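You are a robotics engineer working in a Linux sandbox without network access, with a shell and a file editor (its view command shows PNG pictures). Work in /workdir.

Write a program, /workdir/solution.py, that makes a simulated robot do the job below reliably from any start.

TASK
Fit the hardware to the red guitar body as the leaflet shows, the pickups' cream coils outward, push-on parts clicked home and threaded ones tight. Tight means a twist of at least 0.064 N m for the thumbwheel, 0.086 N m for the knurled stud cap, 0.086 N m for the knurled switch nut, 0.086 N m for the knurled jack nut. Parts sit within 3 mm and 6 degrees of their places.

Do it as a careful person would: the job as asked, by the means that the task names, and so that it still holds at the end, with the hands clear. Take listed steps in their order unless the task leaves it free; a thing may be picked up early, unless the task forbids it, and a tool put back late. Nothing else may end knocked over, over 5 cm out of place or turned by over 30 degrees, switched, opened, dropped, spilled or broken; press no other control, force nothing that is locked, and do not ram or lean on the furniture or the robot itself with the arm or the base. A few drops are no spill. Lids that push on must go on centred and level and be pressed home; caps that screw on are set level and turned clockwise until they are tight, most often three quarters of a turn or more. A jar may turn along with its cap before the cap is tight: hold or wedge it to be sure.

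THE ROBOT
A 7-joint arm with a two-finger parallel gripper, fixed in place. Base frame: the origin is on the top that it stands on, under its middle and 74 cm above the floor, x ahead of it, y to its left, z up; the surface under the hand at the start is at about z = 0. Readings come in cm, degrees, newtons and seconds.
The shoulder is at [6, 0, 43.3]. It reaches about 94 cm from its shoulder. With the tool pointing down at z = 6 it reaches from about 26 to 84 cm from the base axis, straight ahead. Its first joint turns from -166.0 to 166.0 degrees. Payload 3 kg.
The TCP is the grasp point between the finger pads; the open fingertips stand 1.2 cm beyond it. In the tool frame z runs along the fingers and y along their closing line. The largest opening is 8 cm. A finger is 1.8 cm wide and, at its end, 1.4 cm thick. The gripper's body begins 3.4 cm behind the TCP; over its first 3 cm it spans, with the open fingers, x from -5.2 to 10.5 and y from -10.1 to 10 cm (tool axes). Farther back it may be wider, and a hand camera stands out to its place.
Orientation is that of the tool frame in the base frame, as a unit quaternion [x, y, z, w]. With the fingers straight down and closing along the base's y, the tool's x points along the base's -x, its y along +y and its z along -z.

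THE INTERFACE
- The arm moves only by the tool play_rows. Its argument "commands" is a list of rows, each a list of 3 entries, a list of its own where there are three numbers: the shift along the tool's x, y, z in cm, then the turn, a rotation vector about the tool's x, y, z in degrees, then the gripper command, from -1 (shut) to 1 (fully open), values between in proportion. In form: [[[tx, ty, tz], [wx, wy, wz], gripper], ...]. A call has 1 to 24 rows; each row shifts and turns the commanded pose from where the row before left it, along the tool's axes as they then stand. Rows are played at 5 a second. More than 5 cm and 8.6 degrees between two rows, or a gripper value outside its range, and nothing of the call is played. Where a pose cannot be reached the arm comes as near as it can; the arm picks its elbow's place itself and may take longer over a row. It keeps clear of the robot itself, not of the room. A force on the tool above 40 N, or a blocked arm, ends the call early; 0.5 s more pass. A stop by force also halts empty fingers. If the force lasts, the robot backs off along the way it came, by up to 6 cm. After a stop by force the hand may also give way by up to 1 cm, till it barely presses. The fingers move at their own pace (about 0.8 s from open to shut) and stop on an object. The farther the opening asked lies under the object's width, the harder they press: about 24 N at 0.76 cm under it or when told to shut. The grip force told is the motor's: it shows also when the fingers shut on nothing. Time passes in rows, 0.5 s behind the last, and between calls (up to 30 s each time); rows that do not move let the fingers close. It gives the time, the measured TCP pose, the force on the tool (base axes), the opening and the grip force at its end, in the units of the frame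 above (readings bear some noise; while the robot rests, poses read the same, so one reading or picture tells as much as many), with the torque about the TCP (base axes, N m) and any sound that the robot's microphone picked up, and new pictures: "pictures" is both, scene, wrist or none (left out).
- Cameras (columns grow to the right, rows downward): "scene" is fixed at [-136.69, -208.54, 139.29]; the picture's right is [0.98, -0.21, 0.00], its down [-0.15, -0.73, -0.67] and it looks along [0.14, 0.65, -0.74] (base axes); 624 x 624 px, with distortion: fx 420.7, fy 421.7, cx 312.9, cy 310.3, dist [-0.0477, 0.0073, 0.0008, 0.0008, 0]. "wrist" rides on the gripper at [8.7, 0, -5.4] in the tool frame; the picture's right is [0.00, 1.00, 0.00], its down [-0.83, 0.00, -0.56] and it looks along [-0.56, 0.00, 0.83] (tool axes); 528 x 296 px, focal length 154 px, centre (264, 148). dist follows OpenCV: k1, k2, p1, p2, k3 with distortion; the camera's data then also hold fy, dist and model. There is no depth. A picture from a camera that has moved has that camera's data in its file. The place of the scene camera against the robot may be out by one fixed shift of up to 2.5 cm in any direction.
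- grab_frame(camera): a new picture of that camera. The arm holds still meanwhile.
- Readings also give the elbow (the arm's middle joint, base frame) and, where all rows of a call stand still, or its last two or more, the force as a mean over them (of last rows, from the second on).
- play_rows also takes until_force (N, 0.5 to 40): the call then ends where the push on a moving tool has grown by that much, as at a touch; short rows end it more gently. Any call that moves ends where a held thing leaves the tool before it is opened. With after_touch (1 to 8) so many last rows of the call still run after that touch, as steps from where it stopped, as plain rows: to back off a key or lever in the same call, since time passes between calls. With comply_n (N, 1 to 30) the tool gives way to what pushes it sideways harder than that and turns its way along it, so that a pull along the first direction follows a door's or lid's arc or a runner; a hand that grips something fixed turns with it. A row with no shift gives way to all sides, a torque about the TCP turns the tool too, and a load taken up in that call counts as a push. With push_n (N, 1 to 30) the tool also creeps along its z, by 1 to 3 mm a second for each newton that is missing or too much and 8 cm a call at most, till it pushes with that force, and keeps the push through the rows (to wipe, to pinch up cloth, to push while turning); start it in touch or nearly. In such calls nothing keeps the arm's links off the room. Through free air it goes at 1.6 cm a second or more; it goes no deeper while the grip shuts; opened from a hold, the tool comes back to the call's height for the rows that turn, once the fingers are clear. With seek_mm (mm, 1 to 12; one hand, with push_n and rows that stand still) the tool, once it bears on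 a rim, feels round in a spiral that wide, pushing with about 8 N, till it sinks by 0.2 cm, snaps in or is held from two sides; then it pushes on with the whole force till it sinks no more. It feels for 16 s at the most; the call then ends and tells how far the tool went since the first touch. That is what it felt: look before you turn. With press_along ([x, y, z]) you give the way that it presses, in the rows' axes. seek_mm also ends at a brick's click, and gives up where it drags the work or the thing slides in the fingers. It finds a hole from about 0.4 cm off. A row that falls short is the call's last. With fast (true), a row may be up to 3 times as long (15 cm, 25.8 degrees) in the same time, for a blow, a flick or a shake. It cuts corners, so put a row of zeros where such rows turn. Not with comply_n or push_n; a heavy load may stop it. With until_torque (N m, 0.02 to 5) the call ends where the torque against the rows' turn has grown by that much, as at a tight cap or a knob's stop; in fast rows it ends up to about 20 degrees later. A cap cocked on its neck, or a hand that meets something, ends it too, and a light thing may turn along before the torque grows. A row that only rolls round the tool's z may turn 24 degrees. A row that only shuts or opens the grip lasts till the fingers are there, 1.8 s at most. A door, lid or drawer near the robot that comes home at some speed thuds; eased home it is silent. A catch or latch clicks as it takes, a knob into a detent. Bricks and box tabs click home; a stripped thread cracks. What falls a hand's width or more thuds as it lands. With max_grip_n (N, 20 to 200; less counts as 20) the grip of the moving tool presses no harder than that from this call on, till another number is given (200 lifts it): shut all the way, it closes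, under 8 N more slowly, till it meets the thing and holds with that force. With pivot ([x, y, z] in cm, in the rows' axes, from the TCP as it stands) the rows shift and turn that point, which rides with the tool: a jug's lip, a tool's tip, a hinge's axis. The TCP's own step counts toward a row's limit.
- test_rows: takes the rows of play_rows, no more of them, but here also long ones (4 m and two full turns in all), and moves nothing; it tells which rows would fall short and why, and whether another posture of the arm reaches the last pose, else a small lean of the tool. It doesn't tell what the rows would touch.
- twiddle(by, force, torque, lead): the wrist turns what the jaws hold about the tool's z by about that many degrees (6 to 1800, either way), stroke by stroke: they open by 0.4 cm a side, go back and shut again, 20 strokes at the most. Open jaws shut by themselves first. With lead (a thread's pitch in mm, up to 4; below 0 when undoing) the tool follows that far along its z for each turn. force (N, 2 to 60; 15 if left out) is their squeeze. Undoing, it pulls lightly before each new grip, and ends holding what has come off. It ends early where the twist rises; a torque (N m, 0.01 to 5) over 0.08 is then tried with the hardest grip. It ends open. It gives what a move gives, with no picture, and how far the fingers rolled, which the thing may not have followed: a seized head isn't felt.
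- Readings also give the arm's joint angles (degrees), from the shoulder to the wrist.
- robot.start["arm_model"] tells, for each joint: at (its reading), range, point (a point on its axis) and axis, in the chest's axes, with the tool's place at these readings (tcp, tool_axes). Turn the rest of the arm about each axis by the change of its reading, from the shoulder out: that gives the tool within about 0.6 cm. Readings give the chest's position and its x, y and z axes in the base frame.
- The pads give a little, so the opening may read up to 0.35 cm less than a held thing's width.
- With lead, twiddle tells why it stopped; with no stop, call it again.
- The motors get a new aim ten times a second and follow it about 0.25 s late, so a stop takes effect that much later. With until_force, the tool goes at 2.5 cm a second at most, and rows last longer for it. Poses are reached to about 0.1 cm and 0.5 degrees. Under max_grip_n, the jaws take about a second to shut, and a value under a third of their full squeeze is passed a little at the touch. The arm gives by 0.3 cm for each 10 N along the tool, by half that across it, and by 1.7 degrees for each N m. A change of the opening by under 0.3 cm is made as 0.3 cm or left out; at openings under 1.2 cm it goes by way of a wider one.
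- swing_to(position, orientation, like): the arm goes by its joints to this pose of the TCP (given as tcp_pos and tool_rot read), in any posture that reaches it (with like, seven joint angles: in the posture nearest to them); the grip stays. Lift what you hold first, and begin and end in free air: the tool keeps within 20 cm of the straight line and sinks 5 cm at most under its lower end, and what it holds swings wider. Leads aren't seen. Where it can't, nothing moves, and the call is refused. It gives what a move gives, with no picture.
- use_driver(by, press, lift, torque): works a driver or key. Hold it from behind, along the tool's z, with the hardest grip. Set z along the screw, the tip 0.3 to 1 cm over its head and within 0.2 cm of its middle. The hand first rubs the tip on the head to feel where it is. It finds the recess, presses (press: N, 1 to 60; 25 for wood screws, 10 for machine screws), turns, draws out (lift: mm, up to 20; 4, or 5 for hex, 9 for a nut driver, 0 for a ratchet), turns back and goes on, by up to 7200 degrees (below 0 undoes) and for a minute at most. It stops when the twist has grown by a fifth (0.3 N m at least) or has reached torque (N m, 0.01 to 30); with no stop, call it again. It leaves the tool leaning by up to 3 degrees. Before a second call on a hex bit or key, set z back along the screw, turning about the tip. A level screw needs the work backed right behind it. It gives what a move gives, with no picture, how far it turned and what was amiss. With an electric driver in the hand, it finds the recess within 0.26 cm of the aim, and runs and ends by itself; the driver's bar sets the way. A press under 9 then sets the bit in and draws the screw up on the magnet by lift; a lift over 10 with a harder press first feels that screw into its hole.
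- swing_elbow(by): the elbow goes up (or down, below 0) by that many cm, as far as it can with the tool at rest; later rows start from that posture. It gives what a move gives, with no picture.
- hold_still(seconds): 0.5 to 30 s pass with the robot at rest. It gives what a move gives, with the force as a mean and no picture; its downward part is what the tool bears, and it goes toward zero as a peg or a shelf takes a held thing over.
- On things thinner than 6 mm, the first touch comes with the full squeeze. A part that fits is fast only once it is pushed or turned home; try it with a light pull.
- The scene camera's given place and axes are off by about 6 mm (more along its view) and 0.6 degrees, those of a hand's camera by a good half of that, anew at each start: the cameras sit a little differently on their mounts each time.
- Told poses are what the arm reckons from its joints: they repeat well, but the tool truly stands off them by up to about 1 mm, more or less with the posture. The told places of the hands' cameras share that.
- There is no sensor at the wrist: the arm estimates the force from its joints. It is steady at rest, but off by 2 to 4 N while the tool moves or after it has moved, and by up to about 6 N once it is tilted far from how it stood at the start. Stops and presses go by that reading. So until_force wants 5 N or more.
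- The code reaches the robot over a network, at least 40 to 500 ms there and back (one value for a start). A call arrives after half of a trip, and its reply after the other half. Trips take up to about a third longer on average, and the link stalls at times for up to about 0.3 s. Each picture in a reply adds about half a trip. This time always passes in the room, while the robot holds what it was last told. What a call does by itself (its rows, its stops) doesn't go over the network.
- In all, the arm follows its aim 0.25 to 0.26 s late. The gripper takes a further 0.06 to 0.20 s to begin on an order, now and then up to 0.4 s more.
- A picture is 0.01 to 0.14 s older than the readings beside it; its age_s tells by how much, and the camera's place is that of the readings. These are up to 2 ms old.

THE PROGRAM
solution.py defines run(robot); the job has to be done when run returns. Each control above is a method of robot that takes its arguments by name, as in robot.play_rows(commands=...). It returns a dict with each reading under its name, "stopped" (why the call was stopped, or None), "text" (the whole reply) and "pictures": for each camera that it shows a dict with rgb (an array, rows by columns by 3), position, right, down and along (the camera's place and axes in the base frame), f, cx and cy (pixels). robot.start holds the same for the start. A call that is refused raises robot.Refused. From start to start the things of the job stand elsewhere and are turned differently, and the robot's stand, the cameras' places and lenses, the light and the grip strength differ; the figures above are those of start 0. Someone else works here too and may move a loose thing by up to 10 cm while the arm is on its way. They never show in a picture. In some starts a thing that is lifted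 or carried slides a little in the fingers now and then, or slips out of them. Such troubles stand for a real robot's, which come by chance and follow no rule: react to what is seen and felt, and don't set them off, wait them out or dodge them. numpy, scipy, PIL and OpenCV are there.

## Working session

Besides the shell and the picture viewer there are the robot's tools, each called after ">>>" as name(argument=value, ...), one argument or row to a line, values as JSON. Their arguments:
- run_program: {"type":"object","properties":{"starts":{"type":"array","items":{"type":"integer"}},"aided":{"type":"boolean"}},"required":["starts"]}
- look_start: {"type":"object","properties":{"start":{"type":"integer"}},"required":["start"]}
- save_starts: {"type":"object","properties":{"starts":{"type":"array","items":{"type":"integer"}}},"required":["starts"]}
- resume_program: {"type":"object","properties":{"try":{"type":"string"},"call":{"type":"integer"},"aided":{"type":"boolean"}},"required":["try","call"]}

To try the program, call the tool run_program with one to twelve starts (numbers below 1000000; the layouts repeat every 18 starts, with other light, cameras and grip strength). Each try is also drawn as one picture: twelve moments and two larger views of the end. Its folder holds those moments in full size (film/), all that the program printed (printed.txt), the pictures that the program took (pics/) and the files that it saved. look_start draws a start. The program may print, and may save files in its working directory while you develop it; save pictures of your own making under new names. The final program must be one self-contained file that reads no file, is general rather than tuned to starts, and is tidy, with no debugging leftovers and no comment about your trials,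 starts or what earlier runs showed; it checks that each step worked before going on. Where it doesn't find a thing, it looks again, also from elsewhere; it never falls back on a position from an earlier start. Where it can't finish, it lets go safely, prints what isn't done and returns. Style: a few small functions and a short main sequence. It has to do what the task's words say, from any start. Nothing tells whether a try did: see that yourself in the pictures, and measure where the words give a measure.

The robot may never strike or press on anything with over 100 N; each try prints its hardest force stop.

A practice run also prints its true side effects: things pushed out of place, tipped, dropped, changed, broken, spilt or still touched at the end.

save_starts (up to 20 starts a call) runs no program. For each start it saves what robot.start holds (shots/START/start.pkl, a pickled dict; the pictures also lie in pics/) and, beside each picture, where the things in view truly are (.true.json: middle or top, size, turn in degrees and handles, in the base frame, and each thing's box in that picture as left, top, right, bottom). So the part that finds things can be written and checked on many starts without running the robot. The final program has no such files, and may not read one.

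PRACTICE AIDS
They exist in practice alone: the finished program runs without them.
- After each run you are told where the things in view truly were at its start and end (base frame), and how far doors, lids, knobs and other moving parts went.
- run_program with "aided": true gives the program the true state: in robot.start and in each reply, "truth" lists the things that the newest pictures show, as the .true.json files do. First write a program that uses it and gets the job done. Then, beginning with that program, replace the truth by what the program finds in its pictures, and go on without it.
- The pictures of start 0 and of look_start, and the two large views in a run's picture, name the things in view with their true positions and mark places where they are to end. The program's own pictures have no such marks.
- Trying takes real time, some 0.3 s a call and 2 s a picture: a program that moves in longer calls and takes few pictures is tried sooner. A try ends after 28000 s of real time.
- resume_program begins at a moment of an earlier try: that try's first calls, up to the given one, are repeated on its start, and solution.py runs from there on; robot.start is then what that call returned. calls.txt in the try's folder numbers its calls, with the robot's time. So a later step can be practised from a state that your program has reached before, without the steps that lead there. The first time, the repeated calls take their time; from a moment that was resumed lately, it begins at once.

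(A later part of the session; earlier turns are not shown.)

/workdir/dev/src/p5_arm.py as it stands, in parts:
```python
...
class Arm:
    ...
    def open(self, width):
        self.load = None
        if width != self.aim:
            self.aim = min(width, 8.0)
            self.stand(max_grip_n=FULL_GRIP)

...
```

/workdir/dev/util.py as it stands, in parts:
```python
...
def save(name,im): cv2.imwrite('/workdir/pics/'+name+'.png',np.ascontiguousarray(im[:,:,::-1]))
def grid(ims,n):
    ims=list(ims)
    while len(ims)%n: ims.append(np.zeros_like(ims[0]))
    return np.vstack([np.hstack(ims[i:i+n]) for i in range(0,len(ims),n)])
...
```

View /workdir/runs/052_start97/film.png

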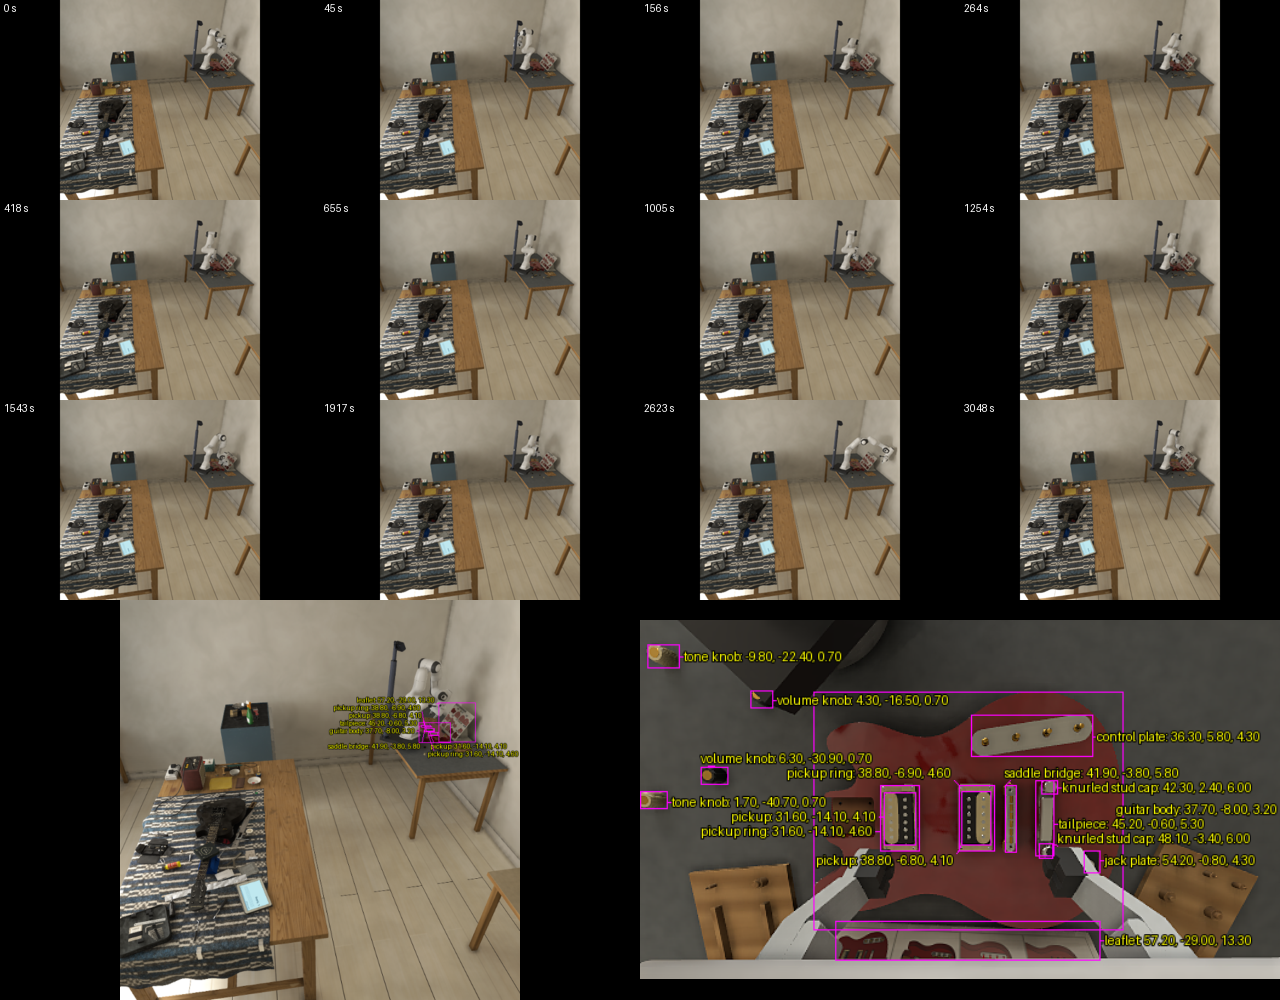

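```bash
cd /workdir/runs/052_start97; ls pics | head -5; ls pics | tail -3; python - <<'EOF'
import re
L=open('calls.txt').read().splitlines()
g=[l for l in L if 'grab' in l]
print(len(g))
for i,l in enumerate(g):
    if i>125: print(i+1,l.split()[0],l.split()[1],end=' | ')
EOF
cat /workdir/dev/util.py; cat /workdir/dev/src/p4_scene.py
```

```text
000_scene.json
000_scene.png
000_wrist.json
000_wrist.png
007_wrist.json
990_wrist.png
999_wrist.json
999_wrist.png
263
127 911 1923.0 | 128 919 1932.4 | 129 925 1940.0 | 130 934 1953.3 | 131 939 1959.7 | 132 942 1963.1 | 133 947 1969.5 | 134 953 1976.9 | 135 965 1996.5 | 136 1012 2178.0 | 137 1017 2185.3 | 138 1020 2189.6 | 139 1026 2197.8 | 140 1035 2212.2 | 141 1042 2224.5 | 142 1045 2228.3 | 143 1048 2231.9 | 144 1051 2235.7 | 145 1054 2239.4 | 146 1057 2243.1 | 147 1060 2247.2 | 148 1063 2250.7 | 149 1066 2254.9 | 150 1069 2258.4 | 151 1073 2263.8 | 152 1078 2269.9 | 153 1083 2281.5 | 154 1086 2284.9 | 155 1089 2288.0 | 156 1095 2297.0 | 157 1098 2300.5 | 158 1105 2320.7 | 159 1108 2325.1 | 160 1111 2329.2 | 161 1114 2333.5 | 162 1119 2344.5 | 163 1125 2357.3 | 164 1132 2369.7 | 165 1135 2373.4 | 166 1138 2377.2 | 167 1141 2380.8 | 168 1144 2384.5 | 169 1147 2388.1 | 170 1150 2391.8 | 171 1153 2396.1 | 172 1156 2399.6 | 173 1159 2403.8 | 174 1162 2407.4 | 175 1167 2414.0 | 176 1172 2424.8 | 177 1175 2428.1 | 178 1178 2431.4 | 179 1184 2441.4 | 180 1187 2444.9 | 181 1195 2469.5 | 182 1198 2473.8 | 183 1201 2478.2 | 184 1206 2485.2 | 185 1212 2502.4 | 186 1218 2515.3 | 187 1224 2526.4 | 188 1227 2530.1 | 189 1230 2533.8 | 190 1233 2537.5 | 191 1236 2541.0 | 192 1239 2544.7 | 193 1242 2548.6 | 194 1245 2552.8 | 195 1248 2556.3 | 196 1251 2559.8 | 197 1255 2566.1 | 198 1260 2573.9 | 199 1265 2585.2 | 200 1268 2589.2 | 201 1271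 2592.6 | 202 1274 2596.6 | 203 1279 2605.2 | 204 1282 2609.0 | 205 1290 2636.4 | 206 1293 2640.8 | 207 1297 2648.3 | 208 1302 2659.3 | 209 1308 2671.2 | 210 1311 2675.1 | 211 1314 2679.5 | 212 1317 2683.1 | 213 1320 2686.8 | 214 1323 2691.1 | 215 1326 2695.2 | 216 1329 2699.6 | 217 1332 2703.2 | 218 1335 2707.5 | 219 1339 2712.3 | 220 1344 2719.9 | 221 1349 2731.2 | 222 1352 2734.7 | 223 1355 2737.8 | 224 1361 2747.0 | 225 1364 2750.4 | 226 1371 2770.5 | 227 1374 2774.8 | 228 1377 2779.1 | 229 1380 2783.4 | 230 1385 2794.6 | 231 1389 2802.1 | 232 1395 2813.2 | 233 1401 2824.6 | 234 1405 2830.0 | 235 1410 2836.9 | 236 1418 2853.3 | 237 1427 2867.6 | 238 1430 2871.9 | 239 1437 2885.6 | 240 1440 2889.9 | 241 1443 2893.6 | 242 1446 2898.0 | 243 1449 2901.7 | 244 1452 2905.4 | 245 1455 2908.5 | 246 1458 2912.1 | 247 1461 2915.6 | 248 1464 2919.1 | 249 1467 2923.4 | 250 1472 2930.0 | 251 1477 2940.7 | 252 1480 2944.2 | 253 1483 2947.6 | 254 1489 2957.1 | 255 1492 2960.5 | 256 1497 2977.9 | 257 1501 2984.7 | 258 1504 2988.9 | 259 1507 2993.1 | 260 1512 3001.9 | 261 1518 3015.7 | 262 1522 3021.3 | 263 1525 3025.3 | import os; os.environ["OPENBLAS_NUM_THREADS"]="1"
import pickle,numpy as np,cv2,glob,json
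from scipy.spatial.transform import Rotation as Rot
from scipy.optimize import least_squares
np.set_printoptions(precision=2, suppress=True, linewidth=200)
def survey(s): return pickle.load(open(glob.glob(f'/workdir/runs/00[67]_start{s}/log.pkl')[0],'rb'))
def load(run): return pickle.load(open(glob.glob(f'/workdir/runs/{run}*/log.pkl')[0],'rb'))
class Cam:
    def __init__(s,pic,e=np.zeros(6)):
        A=np.c_[pic['right'],pic['down'],pic['along']]
        U,_,V=np.linalg.svd(A);A=U@V
        s.c=pic['position']+A@e[:3]; s.A=A@Rot.from_rotvec(np.radians(e[3:6])).as_matrix()
        s.f=pic['f']*(1+(e[6] if len(e)>6 else 0)); s.o=np.array([pic['cx'],pic['cy']])-.5; s.rgb=pic['rgb']
    def px(s,P):
        Q=(np.asarray(P)-s.c)@s.A
        return Q[...,:2]/Q[...,2:]*s.f+s.o
    def ray(s,uv):
        uv=np.asarray(uv,float)
        d=np.concatenate([(uv-s.o)/s.f,np.ones(uv.shape[:-1]+(1,))],-1)@s.A.T
        return d/np.linalg.norm(d,axis=-1,keepdims=True)
    def at(s,uv,z):
        d=s.ray(uv); return s.c+d*((z-s.c[2])/d[...,2:])
    def ortho(s,c,yaw,hx,hy,z,res):
        u,v=np.meshgrid(np.arange(-hx,hx,res),-np.arange(-hy,hy,res))
        cs,sn=np.cos(np.radians(yaw)),np.sin(np.radians(yaw))
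        P=np.stack([c[0]+cs*u-sn*v,c[1]+sn*u+cs*v,0*u+z],-1)
        m=s.px(P).astype('f4'); m[(P-s.c)@s.A[:,2]<.1]=-10
        return cv2.remap(s.rgb,m[...,0],m[...,1],cv2.INTER_CUBIC)
def tri(cams,uvs):
    M=np.zeros((3,3));b=np.zeros(3)
    for c,uv in zip(cams,uvs):
        d=c.ray(uv);Q=np.eye(3)-np.outer(d,d);M+=Q;b+=Q@c.c
    return np.linalg.solve(M,b)
def save(name,im): cv2.imwrite('/workdir/pics/'+name+'.png',np.ascontiguousarray(im[:,:,::-1]))
def grid(ims,n):
    ims=list(ims)
    while len(ims)%n: ims.append(np.zeros_like(ims[0]))
    return np.vstack([np.hstack(ims[i:i+n]) for i in range(0,len(ims),n)])
def siftcal(L,nf=6):
    sift=cv2.SIFT_create(contrastThreshold=.02)
    F=[]
    for l in L:
        g=cv2.cvtColor(l['pic']['rgb'],cv2.COLOR_RGB2GRAY);m=np.full(g.shape,255,'u1');m[185:,70:460]=0;m[255:]=0
        k,d=sift.detectAndCompute(g,m);F.append((np.array([x.pt for x in k])-.25,d))
    M=[]
    for i in range(len(L)):
        for j in range(i):
            if F[i][1] is None or F[j][1] is None or len(F[j][1])<2: continue
            mm=[(a.queryIdx,a.trainIdx) for a,b in cv2.BFMatcher().knnMatch(F[i][1],F[j][1],2) if a.distance<.75*b.distance]
            if len(mm)>2 and np.linalg.norm(L[i]['pic']['position']-L[j]['pic']['position'])>3:
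                mm=np.array(mm);M.append((i,j,F[i][0][mm[:,0]],F[j][0][mm[:,1]]))
    def res(e):
        C=[Cam(l['pic'],e) for l in L];out=[]
        for i,j,a,b in M:
            r1,r2=C[i].ray(a),C[j].ray(b);t=C[j].c-C[i].c
            n1=np.cross(t,r1);n2=np.cross(t,r2)
            out.append((n1*r2).sum(1)/np.sqrt((n1**2).sum(1)+(n2**2).sum(1))*154)
        return np.concatenate(out)
    e=np.zeros(nf)
    for sc in (2,2,1,1,.5,.5,.3,.3,.3,.3):
        f=res(e);J=np.stack([(res(e+1e-4*d)-f)/1e-4 for d in np.eye(nf)],1);w=1/(1+(f/sc)**2)**2
        e=e-np.linalg.solve(J.T@(J*w[:,None])+.5*np.eye(nf),J.T@(w*f)+.5*e)
    g=abs(f)<1
    return e,g.sum(),f[g].std()

# ---------------------------------------------------------------- what lies where

FIELD = (-45, -90), (95, 90)  # corners of the rectangle that the arm can look at


def distance(things, points, steep=1.0):
    """Distance of each point from the nearest of the things, up to 4 cm; heights count `steep` times."""
    nearest, low, high = np.full(len(points), 4.0), points.min(0) - 4, points.max(0) + 4
    for thing in things:
        origin, reach = thing.pose[:3, 3], (thing.kind.radius, thing.kind.radius, thing.kind.height + 2)
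        if (origin + reach < low).any() or (origin - reach > high).any():
            continue
        local = apply(inv(thing.pose), points)
        for block in thing.kind.solids:
            rise = np.maximum(block.bottom - local[:, 2], local[:, 2] - block.top) * steep
            close = rise < nearest
            if close.any():
                xy, z = local[close, :2], local[close, 2]
                hollows = [np.minimum(-pit.outside(xy), (z - pit.bottom) * steep) for pit in thing.kind.pits]
                nearest[close] = np.minimum(nearest[close], np.max([block.outside(xy), rise[close], *hollows], axis=0))
    return nearest


def beside(thing, xy):
    """Distance of places from a thing's outline, seen from above."""
    local = apply(inv(thing.pose), raised(xy, 0))[..., :2]
    return np.min([block.outside(local) for block in thing.kind.solids], axis=0)


def corners(thing):
    return apply(thing.pose, thing.kind.points)


def alike(first, second):
    """Whether two sightings of a part agree."""
    change = inv(first.pose) @ second.pose
    return first.kind is second.kind and norm(change[:3, 3]) < .15 and abs(first.kind.twist(heading(change[:2, 0]))) < 5


def is_level(pose):
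    return pose[2, 2] > np.cos(np.radians(4))


def at_rest(kind, pose):
    """A measured pose without its small errors of tilt and height. A part that has fallen over counts as level."""
    if not (kind.righted or is_level(pose)):
        return pose
    middle = pose @ at(z=kind.height / 2)
    height = max(0, middle[2, 3] - kind.height / 2)
    surface = min(SURFACES, key=lambda surface: abs(surface - height))
    return at(z=surface if abs(surface - height) < .25 else height) @ flat(middle)


def fit_aslant(views, kind, level):
    """Improve on the fit of a level part, where the views show that it lies on top of something or leans on it."""
    poses = [at(z=z) @ level.pose for z in (-1, 0, 1)]
    if kind.radius > 4:
        poses += [at(z=2.5) @ flat(level.pose) @ turn(axis, tilt) for axis in (X, Y) for tilt in (-25, 25)]
    aslant = best_fit(views, kind, poses, freedom=ASLANT, reach=8)
    dbg("aslant", round(aslant.support, 2), aslant.pose[:3, 3], aslant.pose[:3, 2], off(kind, aslant.pose))
    return aslant if aslant.support > level.support + (0 if is_level(aslant.pose) else .1) else level


def miscoloured(views, kind, pose):
    return kind in OTHER_COLOUR and likeness(views, OTHER_COLOUR[kind], pose) > likeness(views, kind, pose)


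def find_table(views):
    """The rectangle that spans the large bare patches around the robot."""
    xy = lattice(*(np.arange(a, b, .5) for a, b in zip(*FIELD)))
    (bare,), _ = blend(views, raised(xy, 0), [TABLE])
    _, patches = cv2.connectedComponents(cv2.erode(np.uint8(bare > .7), np.ones((5, 5))))
    large = np.flatnonzero(np.bincount(patches[(norm(xy, axis=-1) < 45) & (patches > 0)]) > 200)
    middle, (long, wide), yaw = cv2.minAreaRect(np.float32(xy[np.isin(patches, large)]))
    return Thing(Kind("table", [Block(0, 0, long / 2 + 1, wide / 2 + 1, 0, -9, 0, TABLE)]), at(*middle, 0, yaw))


def share_out(kinds, hits):
    """One thing for each of the kinds, each at a place of its own, from (score, thing) matches."""
    places = []
    for score, thing in ranked(hits):
        rivals = next((place for first, place in places if beside(first, thing.pose[:2, 3]) < .4), None)
        if rivals is None:
            places.append((thing, rivals := {}))
        rivals.setdefault(thing.kind.name, (score, thing))
    scores = np.reshape([place.get(kind.name, [0])[0] for kind in kinds for _, place in places],
                        (len(kinds), len(places)))
    return [places[j][1][kinds[i].name][1] for i, j in zip(*linear_sum_assignment(-scores)) if scores[i, j] > .45]


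class Scene:
    """The places of the table, the body, the leaflet, the boards and the parts."""

    def __init__(self):
        self.table = self.body = self.leaflet = None
        self.boards, self.loose, self.racks, self.steps_done = [], [], [], []
        self.dead_ends = []  # poses of the hand at which it failed to take a part
        self.upset = set()  # names of the parts that may have fallen: they may lie any way up, and on anything
        self.decoys = []  # sightings that a close look did not bear out

    def named(self, kind):
        """The loose parts of a kind, the highest first."""
        things = [thing for thing in self.loose if thing.kind.name == kind.name]
        return sorted(things, key=lambda thing: -thing.pose[2, 3])

    def attitudes(self, kind):
        return TUMBLES.get(kind.name, [kind]) if kind.name in self.upset else [kind]

    def fitted(self):
        return [Thing(kind, self.body.pose @ seat @ kind.upend) for kind, seat in self.steps_done]

    def obstacles(self, but=None):
        fixed = [Thing(STAND, at()), self.body, self.body and Thing(FITTINGS, self.body.pose), self.leaflet]
        things = fixed + self.boards + self.racks + self.loose + self.fitted()
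        return [thing for thing in things if thing not in (None, but)]

    def shade(self, view):
        """Leave out of a view what the leaflet hides."""
        if self.leaflet:
            view.hide(corners(self.leaflet))
        return view

    def find_furniture(self, views):
        """Find the table, the body, the leaflet and the boards."""
        self.table = self.table or find_table(views)
        hits = search(views, BODY, *FIELD, 0, lambda xy: beside(self.table, xy) < -7)
        if not hits or hits[0][0] < .4:
            raise Trouble("the guitar body is not in sight")
        self.body = Thing(BODY, fit(views, BODY, hits[0][1], mount_freedom=MOUNT_PLAY).pose)

        def inland(xy):
            return (beside(self.table, xy) < -7) & (beside(self.body, xy) > 7)

        for score, pose in search(views, LEAFLET_FOOT, *FIELD, 0, inland)[:1]:
            away = (pose[:2, 3] - self.body.pose[:2, 3]) @ pose[:2, 1] > 0
            feet = [pose @ at(yaw=0 if away else 180) @ at(x, -7) for x in range(-10, 11, 2)]
            self.leaflet = Thing(LEAFLET, best_fit(views, LEAFLET, feet, reach=10).pose)
        for view in views:
            self.shade(view)
        self.boards = []
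        for score, pose in search(views, BOARD, *FIELD, 0, inland):
            if score > .3 and all(beside(board, pose[:2, 3]) > 5 for board in self.boards):
                self.boards.append(Thing(BOARD, best_fit(views, BOARD, (pose, pose @ at(yaw=90))).pose))

    def matches(self, views, kind, low, high, others):
        """Matches of a part within a rectangle, on the table, the boards and the body, but clear of `others`."""
        upset, solids = kind.name in self.upset, [self.body, *self.boards, *self.fitted()]
        supports = [(self.table, 0), *product(self.boards, (BOARD_TOP, PEG_TOP) if kind.rack else [BOARD_TOP]),
                    *product([self.body], BODY_LEVELS if upset else [BODY_TOP])]
        taken = ([thing for thing in self.fitted() if thing.kind.name == kind.name or not upset] + others
                 + [Thing(FITTINGS, self.body.pose)] * int(kind.radius < 3) + [self.leaflet] * bool(self.leaflet))
        hits = []
        for support, height in supports:
            def allowed(xy):
                if support is self.body:  # a long part may lean on it
                    borne = distance(solids, raised(xy, height)) < (3.5 if upset and kind.radius > 4 else .45)
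                else:
                    borne = beside(support, xy) < (0 if height else -3)
                return (borne & (distance(solids, raised(xy, height + .45)) > 0)
                        & (beside(Thing(STAND, at()), xy) > -2) & (distance(taken, raised(xy, 1), 0) > .4))

            outline, rim = corners(support)[:, :2], kind.radius + 2
            bounds = np.maximum(outline.min(0) - rim, low), np.minimum(outline.max(0) + rim, high)
            hits += search(views, kind, *bounds, height, allowed)
        return ranked(hits)

    def credit(self, views, kind, pose):
        """What speaks for a match besides its colours."""
        letdowns = sum(decoy.kind.name == kind.name and norm((decoy.pose - pose)[:2, 3]) < 1.5 for decoy in self.decoys)
        expected = .15 * (pose[2, 3] == PEG_TOP) - .1 * bool(kind.righted)
        return edge_support(views, kind, pose) + expected - .25 * letdowns

    def find_parts(self, views, wanted):
        """Find the wanted parts: the large ones first, then the small ones, sharing their matches out between them."""
        self.loose = []
        for group in SEARCH_ORDER:
            kinds = [kind for kind in wanted if kind in group]
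            self.loose += share_out(kinds, [
                (self.credit(views, kind, pose) + score, Thing(kind, pose))
                for upright in dict.fromkeys(kinds) for kind in self.attitudes(upright)
                for score, pose in self.matches(views, kind, *FIELD, self.loose)[:12]])
        dbg(*[f"\nfound {t.kind.name} {attitude(t.kind)} {t.pose[:3, 3]} {likeness(views, t.kind, t.pose):.2f} {where(t.kind, t.pose)}" for t in self.loose])

    def find_again(self, views, thing):
        """Find a part in close views, at or near the place where it was; tell whether it was found."""
        place, reach, all_round = thing.pose[:3, 3], thing.kind.radius + 11, len(views) > 2
        bounds, others = (place[:2] - reach, place[:2] + reach), [other for other in self.loose if other is not thing]

        def merit(kind, result):
            unmoved = norm((result.pose[:3, 3] - place) * (1, 1, 3)) < 1
            return result.support + likeness(views, kind, result.pose) + .3 * unmoved

        fits = [(kind, fit(views, kind, pose)) for kind in (self.attitudes(thing.kind) if all_round else [thing.kind])
                for _, pose in [(0, thing.pose)] + self.matches(views, kind, *bounds, others)[:3]]
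        kind, result = max(fits, key=lambda entry: merit(*entry) + entry[1].support)
        dbg("again", kind.name, len(views), round(merit(kind, result), 2), "support", round(result.support, 2), "moved", result.pose[:3, 3] - place, attitude(kind), off(kind, result.pose))
        if all_round:
            result = fit_aslant(views, kind, result)
        if merit(kind, result) < .72 or result.support < .22 or miscoloured(views, kind, result.pose):
            return False
        pose = at_rest(kind, result.pose)
        if kind.hull is not None:  # its two ends look much alike
            ends = [fit_silhouette(views, kind.hull, end) if kind is TIP else (1, end) for end in pose @ spins(180)]
            _, pose = min(ends, key=lambda end: end[0] * (1 - .05 * end[1][:3, 0] @ thing.pose[:3, 0]))
            dbg("ends", [(round(c), round(heading(p[:2, 0]))) for c, p in ends], round(heading(thing.pose[:2, 0])), off(kind, pose))
        thing.kind, thing.pose = kind, pose
        return True

    def follow_body(self, view, seat):
        """Correct the body's pose, as it matters at one seat, from a close view; tell whether the body was there."""
        for thing in self.fitted():
            view.hide(corners(thing))
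        frame, play = self.body.pose @ seat, (.5, .5, .1, .15, .15, 2)
        result = fit([view], BODY, self.body.pose, play, frame=frame)
        if result.support < .35:
            nearby = [frame @ at(x, y, 0, yaw) @ inv(frame) @ self.body.pose
                      for x, y, yaw in product((-1, 0, 1), (-1, 0, 1), range(-15, 16, 5))]
            result = fit([view], BODY, best_fit([view], BODY, nearby, frame=frame).pose, play, frame=frame)
        pose = at(*(result.pose @ seat)[:2, 3], 0, heading(result.pose[:2, 0])) @ at(*-seat[:2, 3])
        dbg("body", (pose @ seat - self.body.pose @ seat)[:2, 3], (inv(self.body.pose) @ result.pose @ seat - seat)[2, 3].round(2), rotation_vector(inv(self.body.pose) @ result.pose), "support", round(result.support, 2))
        if result.support > .3:
            self.body.pose = pose
        return result.support > .3
```

```bash
cd /workdir/dev; cat > t51.py <<'EOF'
import sys
from util import *
run=sys.argv[1]; a,b=int(sys.argv[2]),int(sys.argv[3]); step=int(sys.argv[4]) if len(sys.argv)>4 else 1
fs=sorted(glob.glob(f'/workdir/runs/{run}/pics/*_wrist.png'),key=lambda f:int(f.split('/')[-1].split('_')[0]))
fs=[f for f in fs if a<=int(f.split('/')[-1].split('_')[0])<=b][::step]
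ims=[]
for f in fs:
    im=cv2.imread(f)[:,:,::-1].copy(); cv2.putText(im,f.split('/')[-1].split('_')[0],(5,25),0,.8,(255,255,0),2); ims.append(im)
save('a',grid(ims,3)); print(len(ims))
EOF
python t51.py 052_start97 1010 1062; cp ../pics/a.png ../pics/b.png; python t51.py 052_start97 1385 1432; sed -n '1010,1045p;1385,1435p' ../runs/052_start97/calls.txt | tr '\n' '|'
```

```text
3
14
1010 2176.6 s play_rows|1011 2177.8 s hold_still|1012 2178.0 s grab_frame|1013 2180.5 s play_rows|1014 2183.0 s swing_to|1015 2183.9 s play_rows|1016 2185.1 s hold_still|1017 2185.3 s grab_frame|1018 2188.1 s play_rows|1019 2189.3 s hold_still|1020 2189.6 s grab_frame|1021 2191.4 s play_rows|1022 2192.3 s play_rows|1023 2194.6 s play_rows|1024 2196.3 s play_rows|1025 2197.6 s hold_still|1026 2197.8 s grab_frame|1027 2199.7 s play_rows|1028 2201.0 s play_rows|1029 2203.1 s swing_to|1030 2204.6 s play_rows|1031 2206.4 s play_rows|1032 2208.6 s swing_to|1033 2210.8 s swing_to|1034 2212.0 s hold_still|1035 2212.2 s grab_frame|1036 2214.1 s play_rows|1037 2216.8 s swing_to|1038 2219.2 s swing_to|1039 2221.2 s swing_to|1040 2223.1 s swing_to|1041 2224.3 s hold_still|1042 2224.5 s grab_frame|1043 2226.8 s swing_to|1044 2228.1 s hold_still|1045 2228.3 s grab_frame|1385 2794.6 s grab_frame|1386 2798.9 s play_rows|1387 2800.6 s play_rows|1388 2801.8 s hold_still|1389 2802.1 s grab_frame|1390 2804.7 s play_rows|1391 2807.7 s swing_to|1392 2810.6 s swing_to|1393 2811.7 s play_rows|1394 2812.9 s hold_still|1395 2813.2 s grab_frame|1396 2816.1 s play_rows|1397 2819.1 s swing_to|1398 2822.0 s swing_to|1399 2823.1 s play_rows|1400 2824.4 s hold_still|1401 2824.6 s grab_frame|1402 2827.6 s play_rows|1403 2828.6 s play_rows|1404 2829.8 s hold_still|1405 2830.0 s grab_frame|1406 2831.6 s play_rows|1407 2833.9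 s play_rows|1408 2835.5 s play_rows|1409 2836.7 s hold_still|1410 2836.9 s grab_frame|1411 2838.8 s play_rows|1412 2840.3 s play_rows|1413 2844.8 s swing_to|1414 2848.0 s swing_to|1415 2850.9 s swing_to|1416 2851.8 s play_rows|1417 2853.1 s hold_still|1418 2853.3 s grab_frame|1419 2854.5 s play_rows|1420 2855.4 s play_rows|1421 2859.9 s play_rows|1422 2861.5 s play_rows|1423 2862.8 s play_rows|1424 2863.9 s play_rows|1425 2866.2 s swing_to|1426 2867.4 s hold_still|1427 2867.6 s grab_frame|1428 2870.5 s swing_to|1429 2871.7 s hold_still|1430 2871.9 s grab_frame|1431 2874.1 s play_rows|1432 2877.1 s swing_to|1433 2879.9 s swing_to|1434 2882.2 s swing_to|1435 2884.2 s swing_to|
```

View /workdir/pics/b.png

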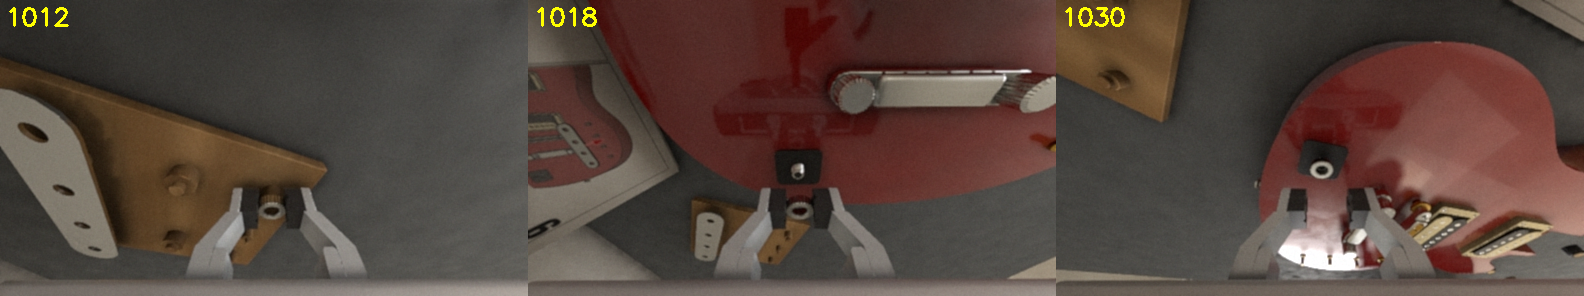

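View /workdir/pics/a.png

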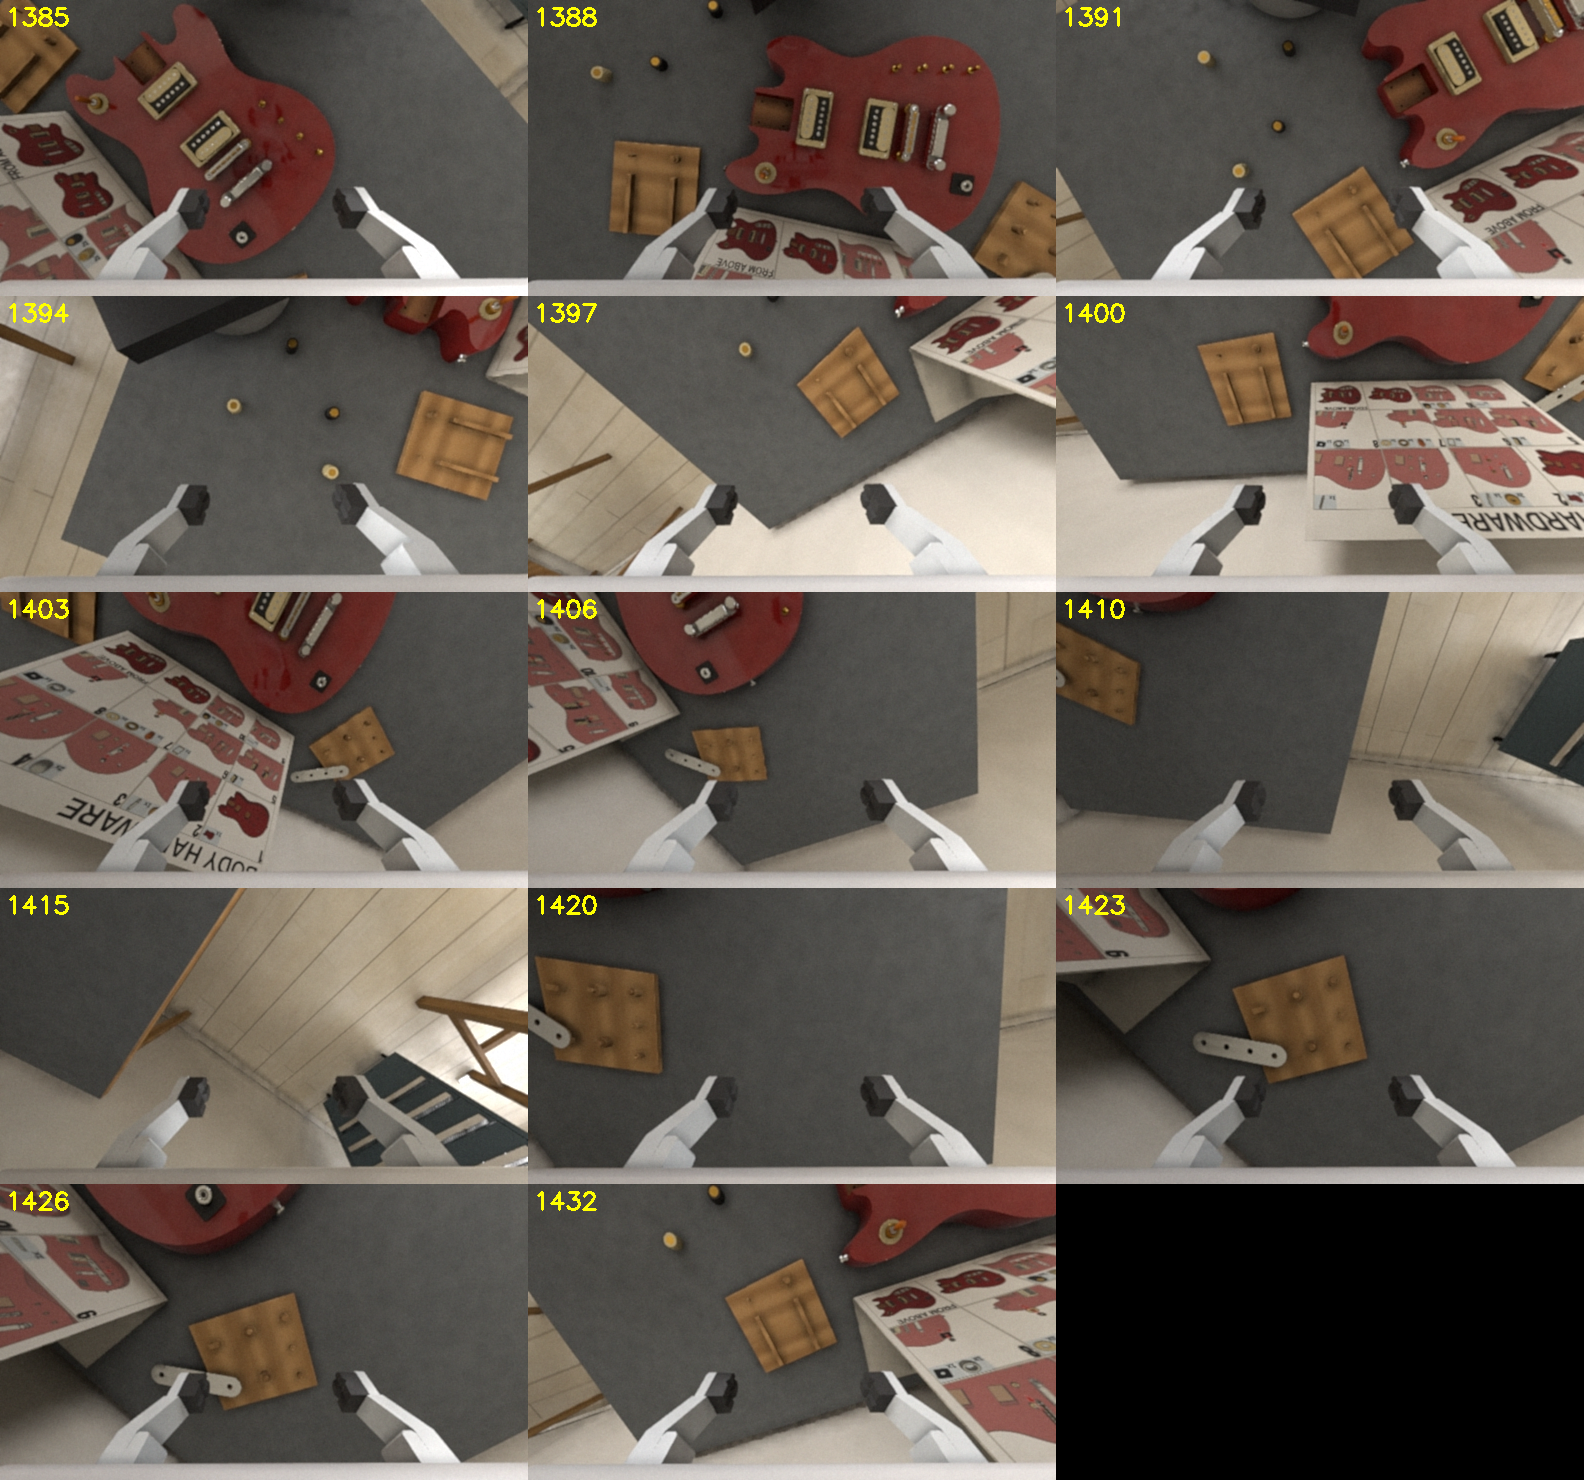

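```bash
cd /workdir/dev; ls ../runs/052_start97/pics/*_wrist.png | sed 's/.*\///;s/_.*//' | sort -n | tail -40 | tr '\n' ' '; python t51.py 052_start97 1500 1560; cp ../pics/a.png ../pics/b.png; python t51.py 052_start97 1640 1720
```

```text
1432 1435 1443 1446 1449 1452 1457 1461 1467 1473 1477 1482 1491 1500 1503 1510 1513 1516 1519 1522 1525 1528 1532 1535 1538 1541 1546 1551 1554 1557 1563 1566 1571 1575 1578 1581 1586 1592 1596 1599 17Traceback (most recent call last):
  File "/workdir/dev/t51.py", line 9, in <module>
    save('a',grid(ims,3)); print(len(ims))
             ~~~~^^^^^^^
  File "/workdir/dev/util.py", line 38, in grid
    return np.vstack([np.hstack(ims[i:i+n]) for i in range(0,len(ims),n)])
           ~~~~~~~~~^^^^^^^^^^^^^^^^^^^^^^^^^^^^^^^^^^^^^^^^^^^^^^^^^^^^^^
    return _nx.concatenate(arrs, 0, dtype=dtype, casting=casting)
           ~~~~~~~~~~~~~~~^^^^^^^^^^^^^^^^^^^^^^^^^^^^^^^^^^^^^^^
ValueError: need at least one array to concatenate
```

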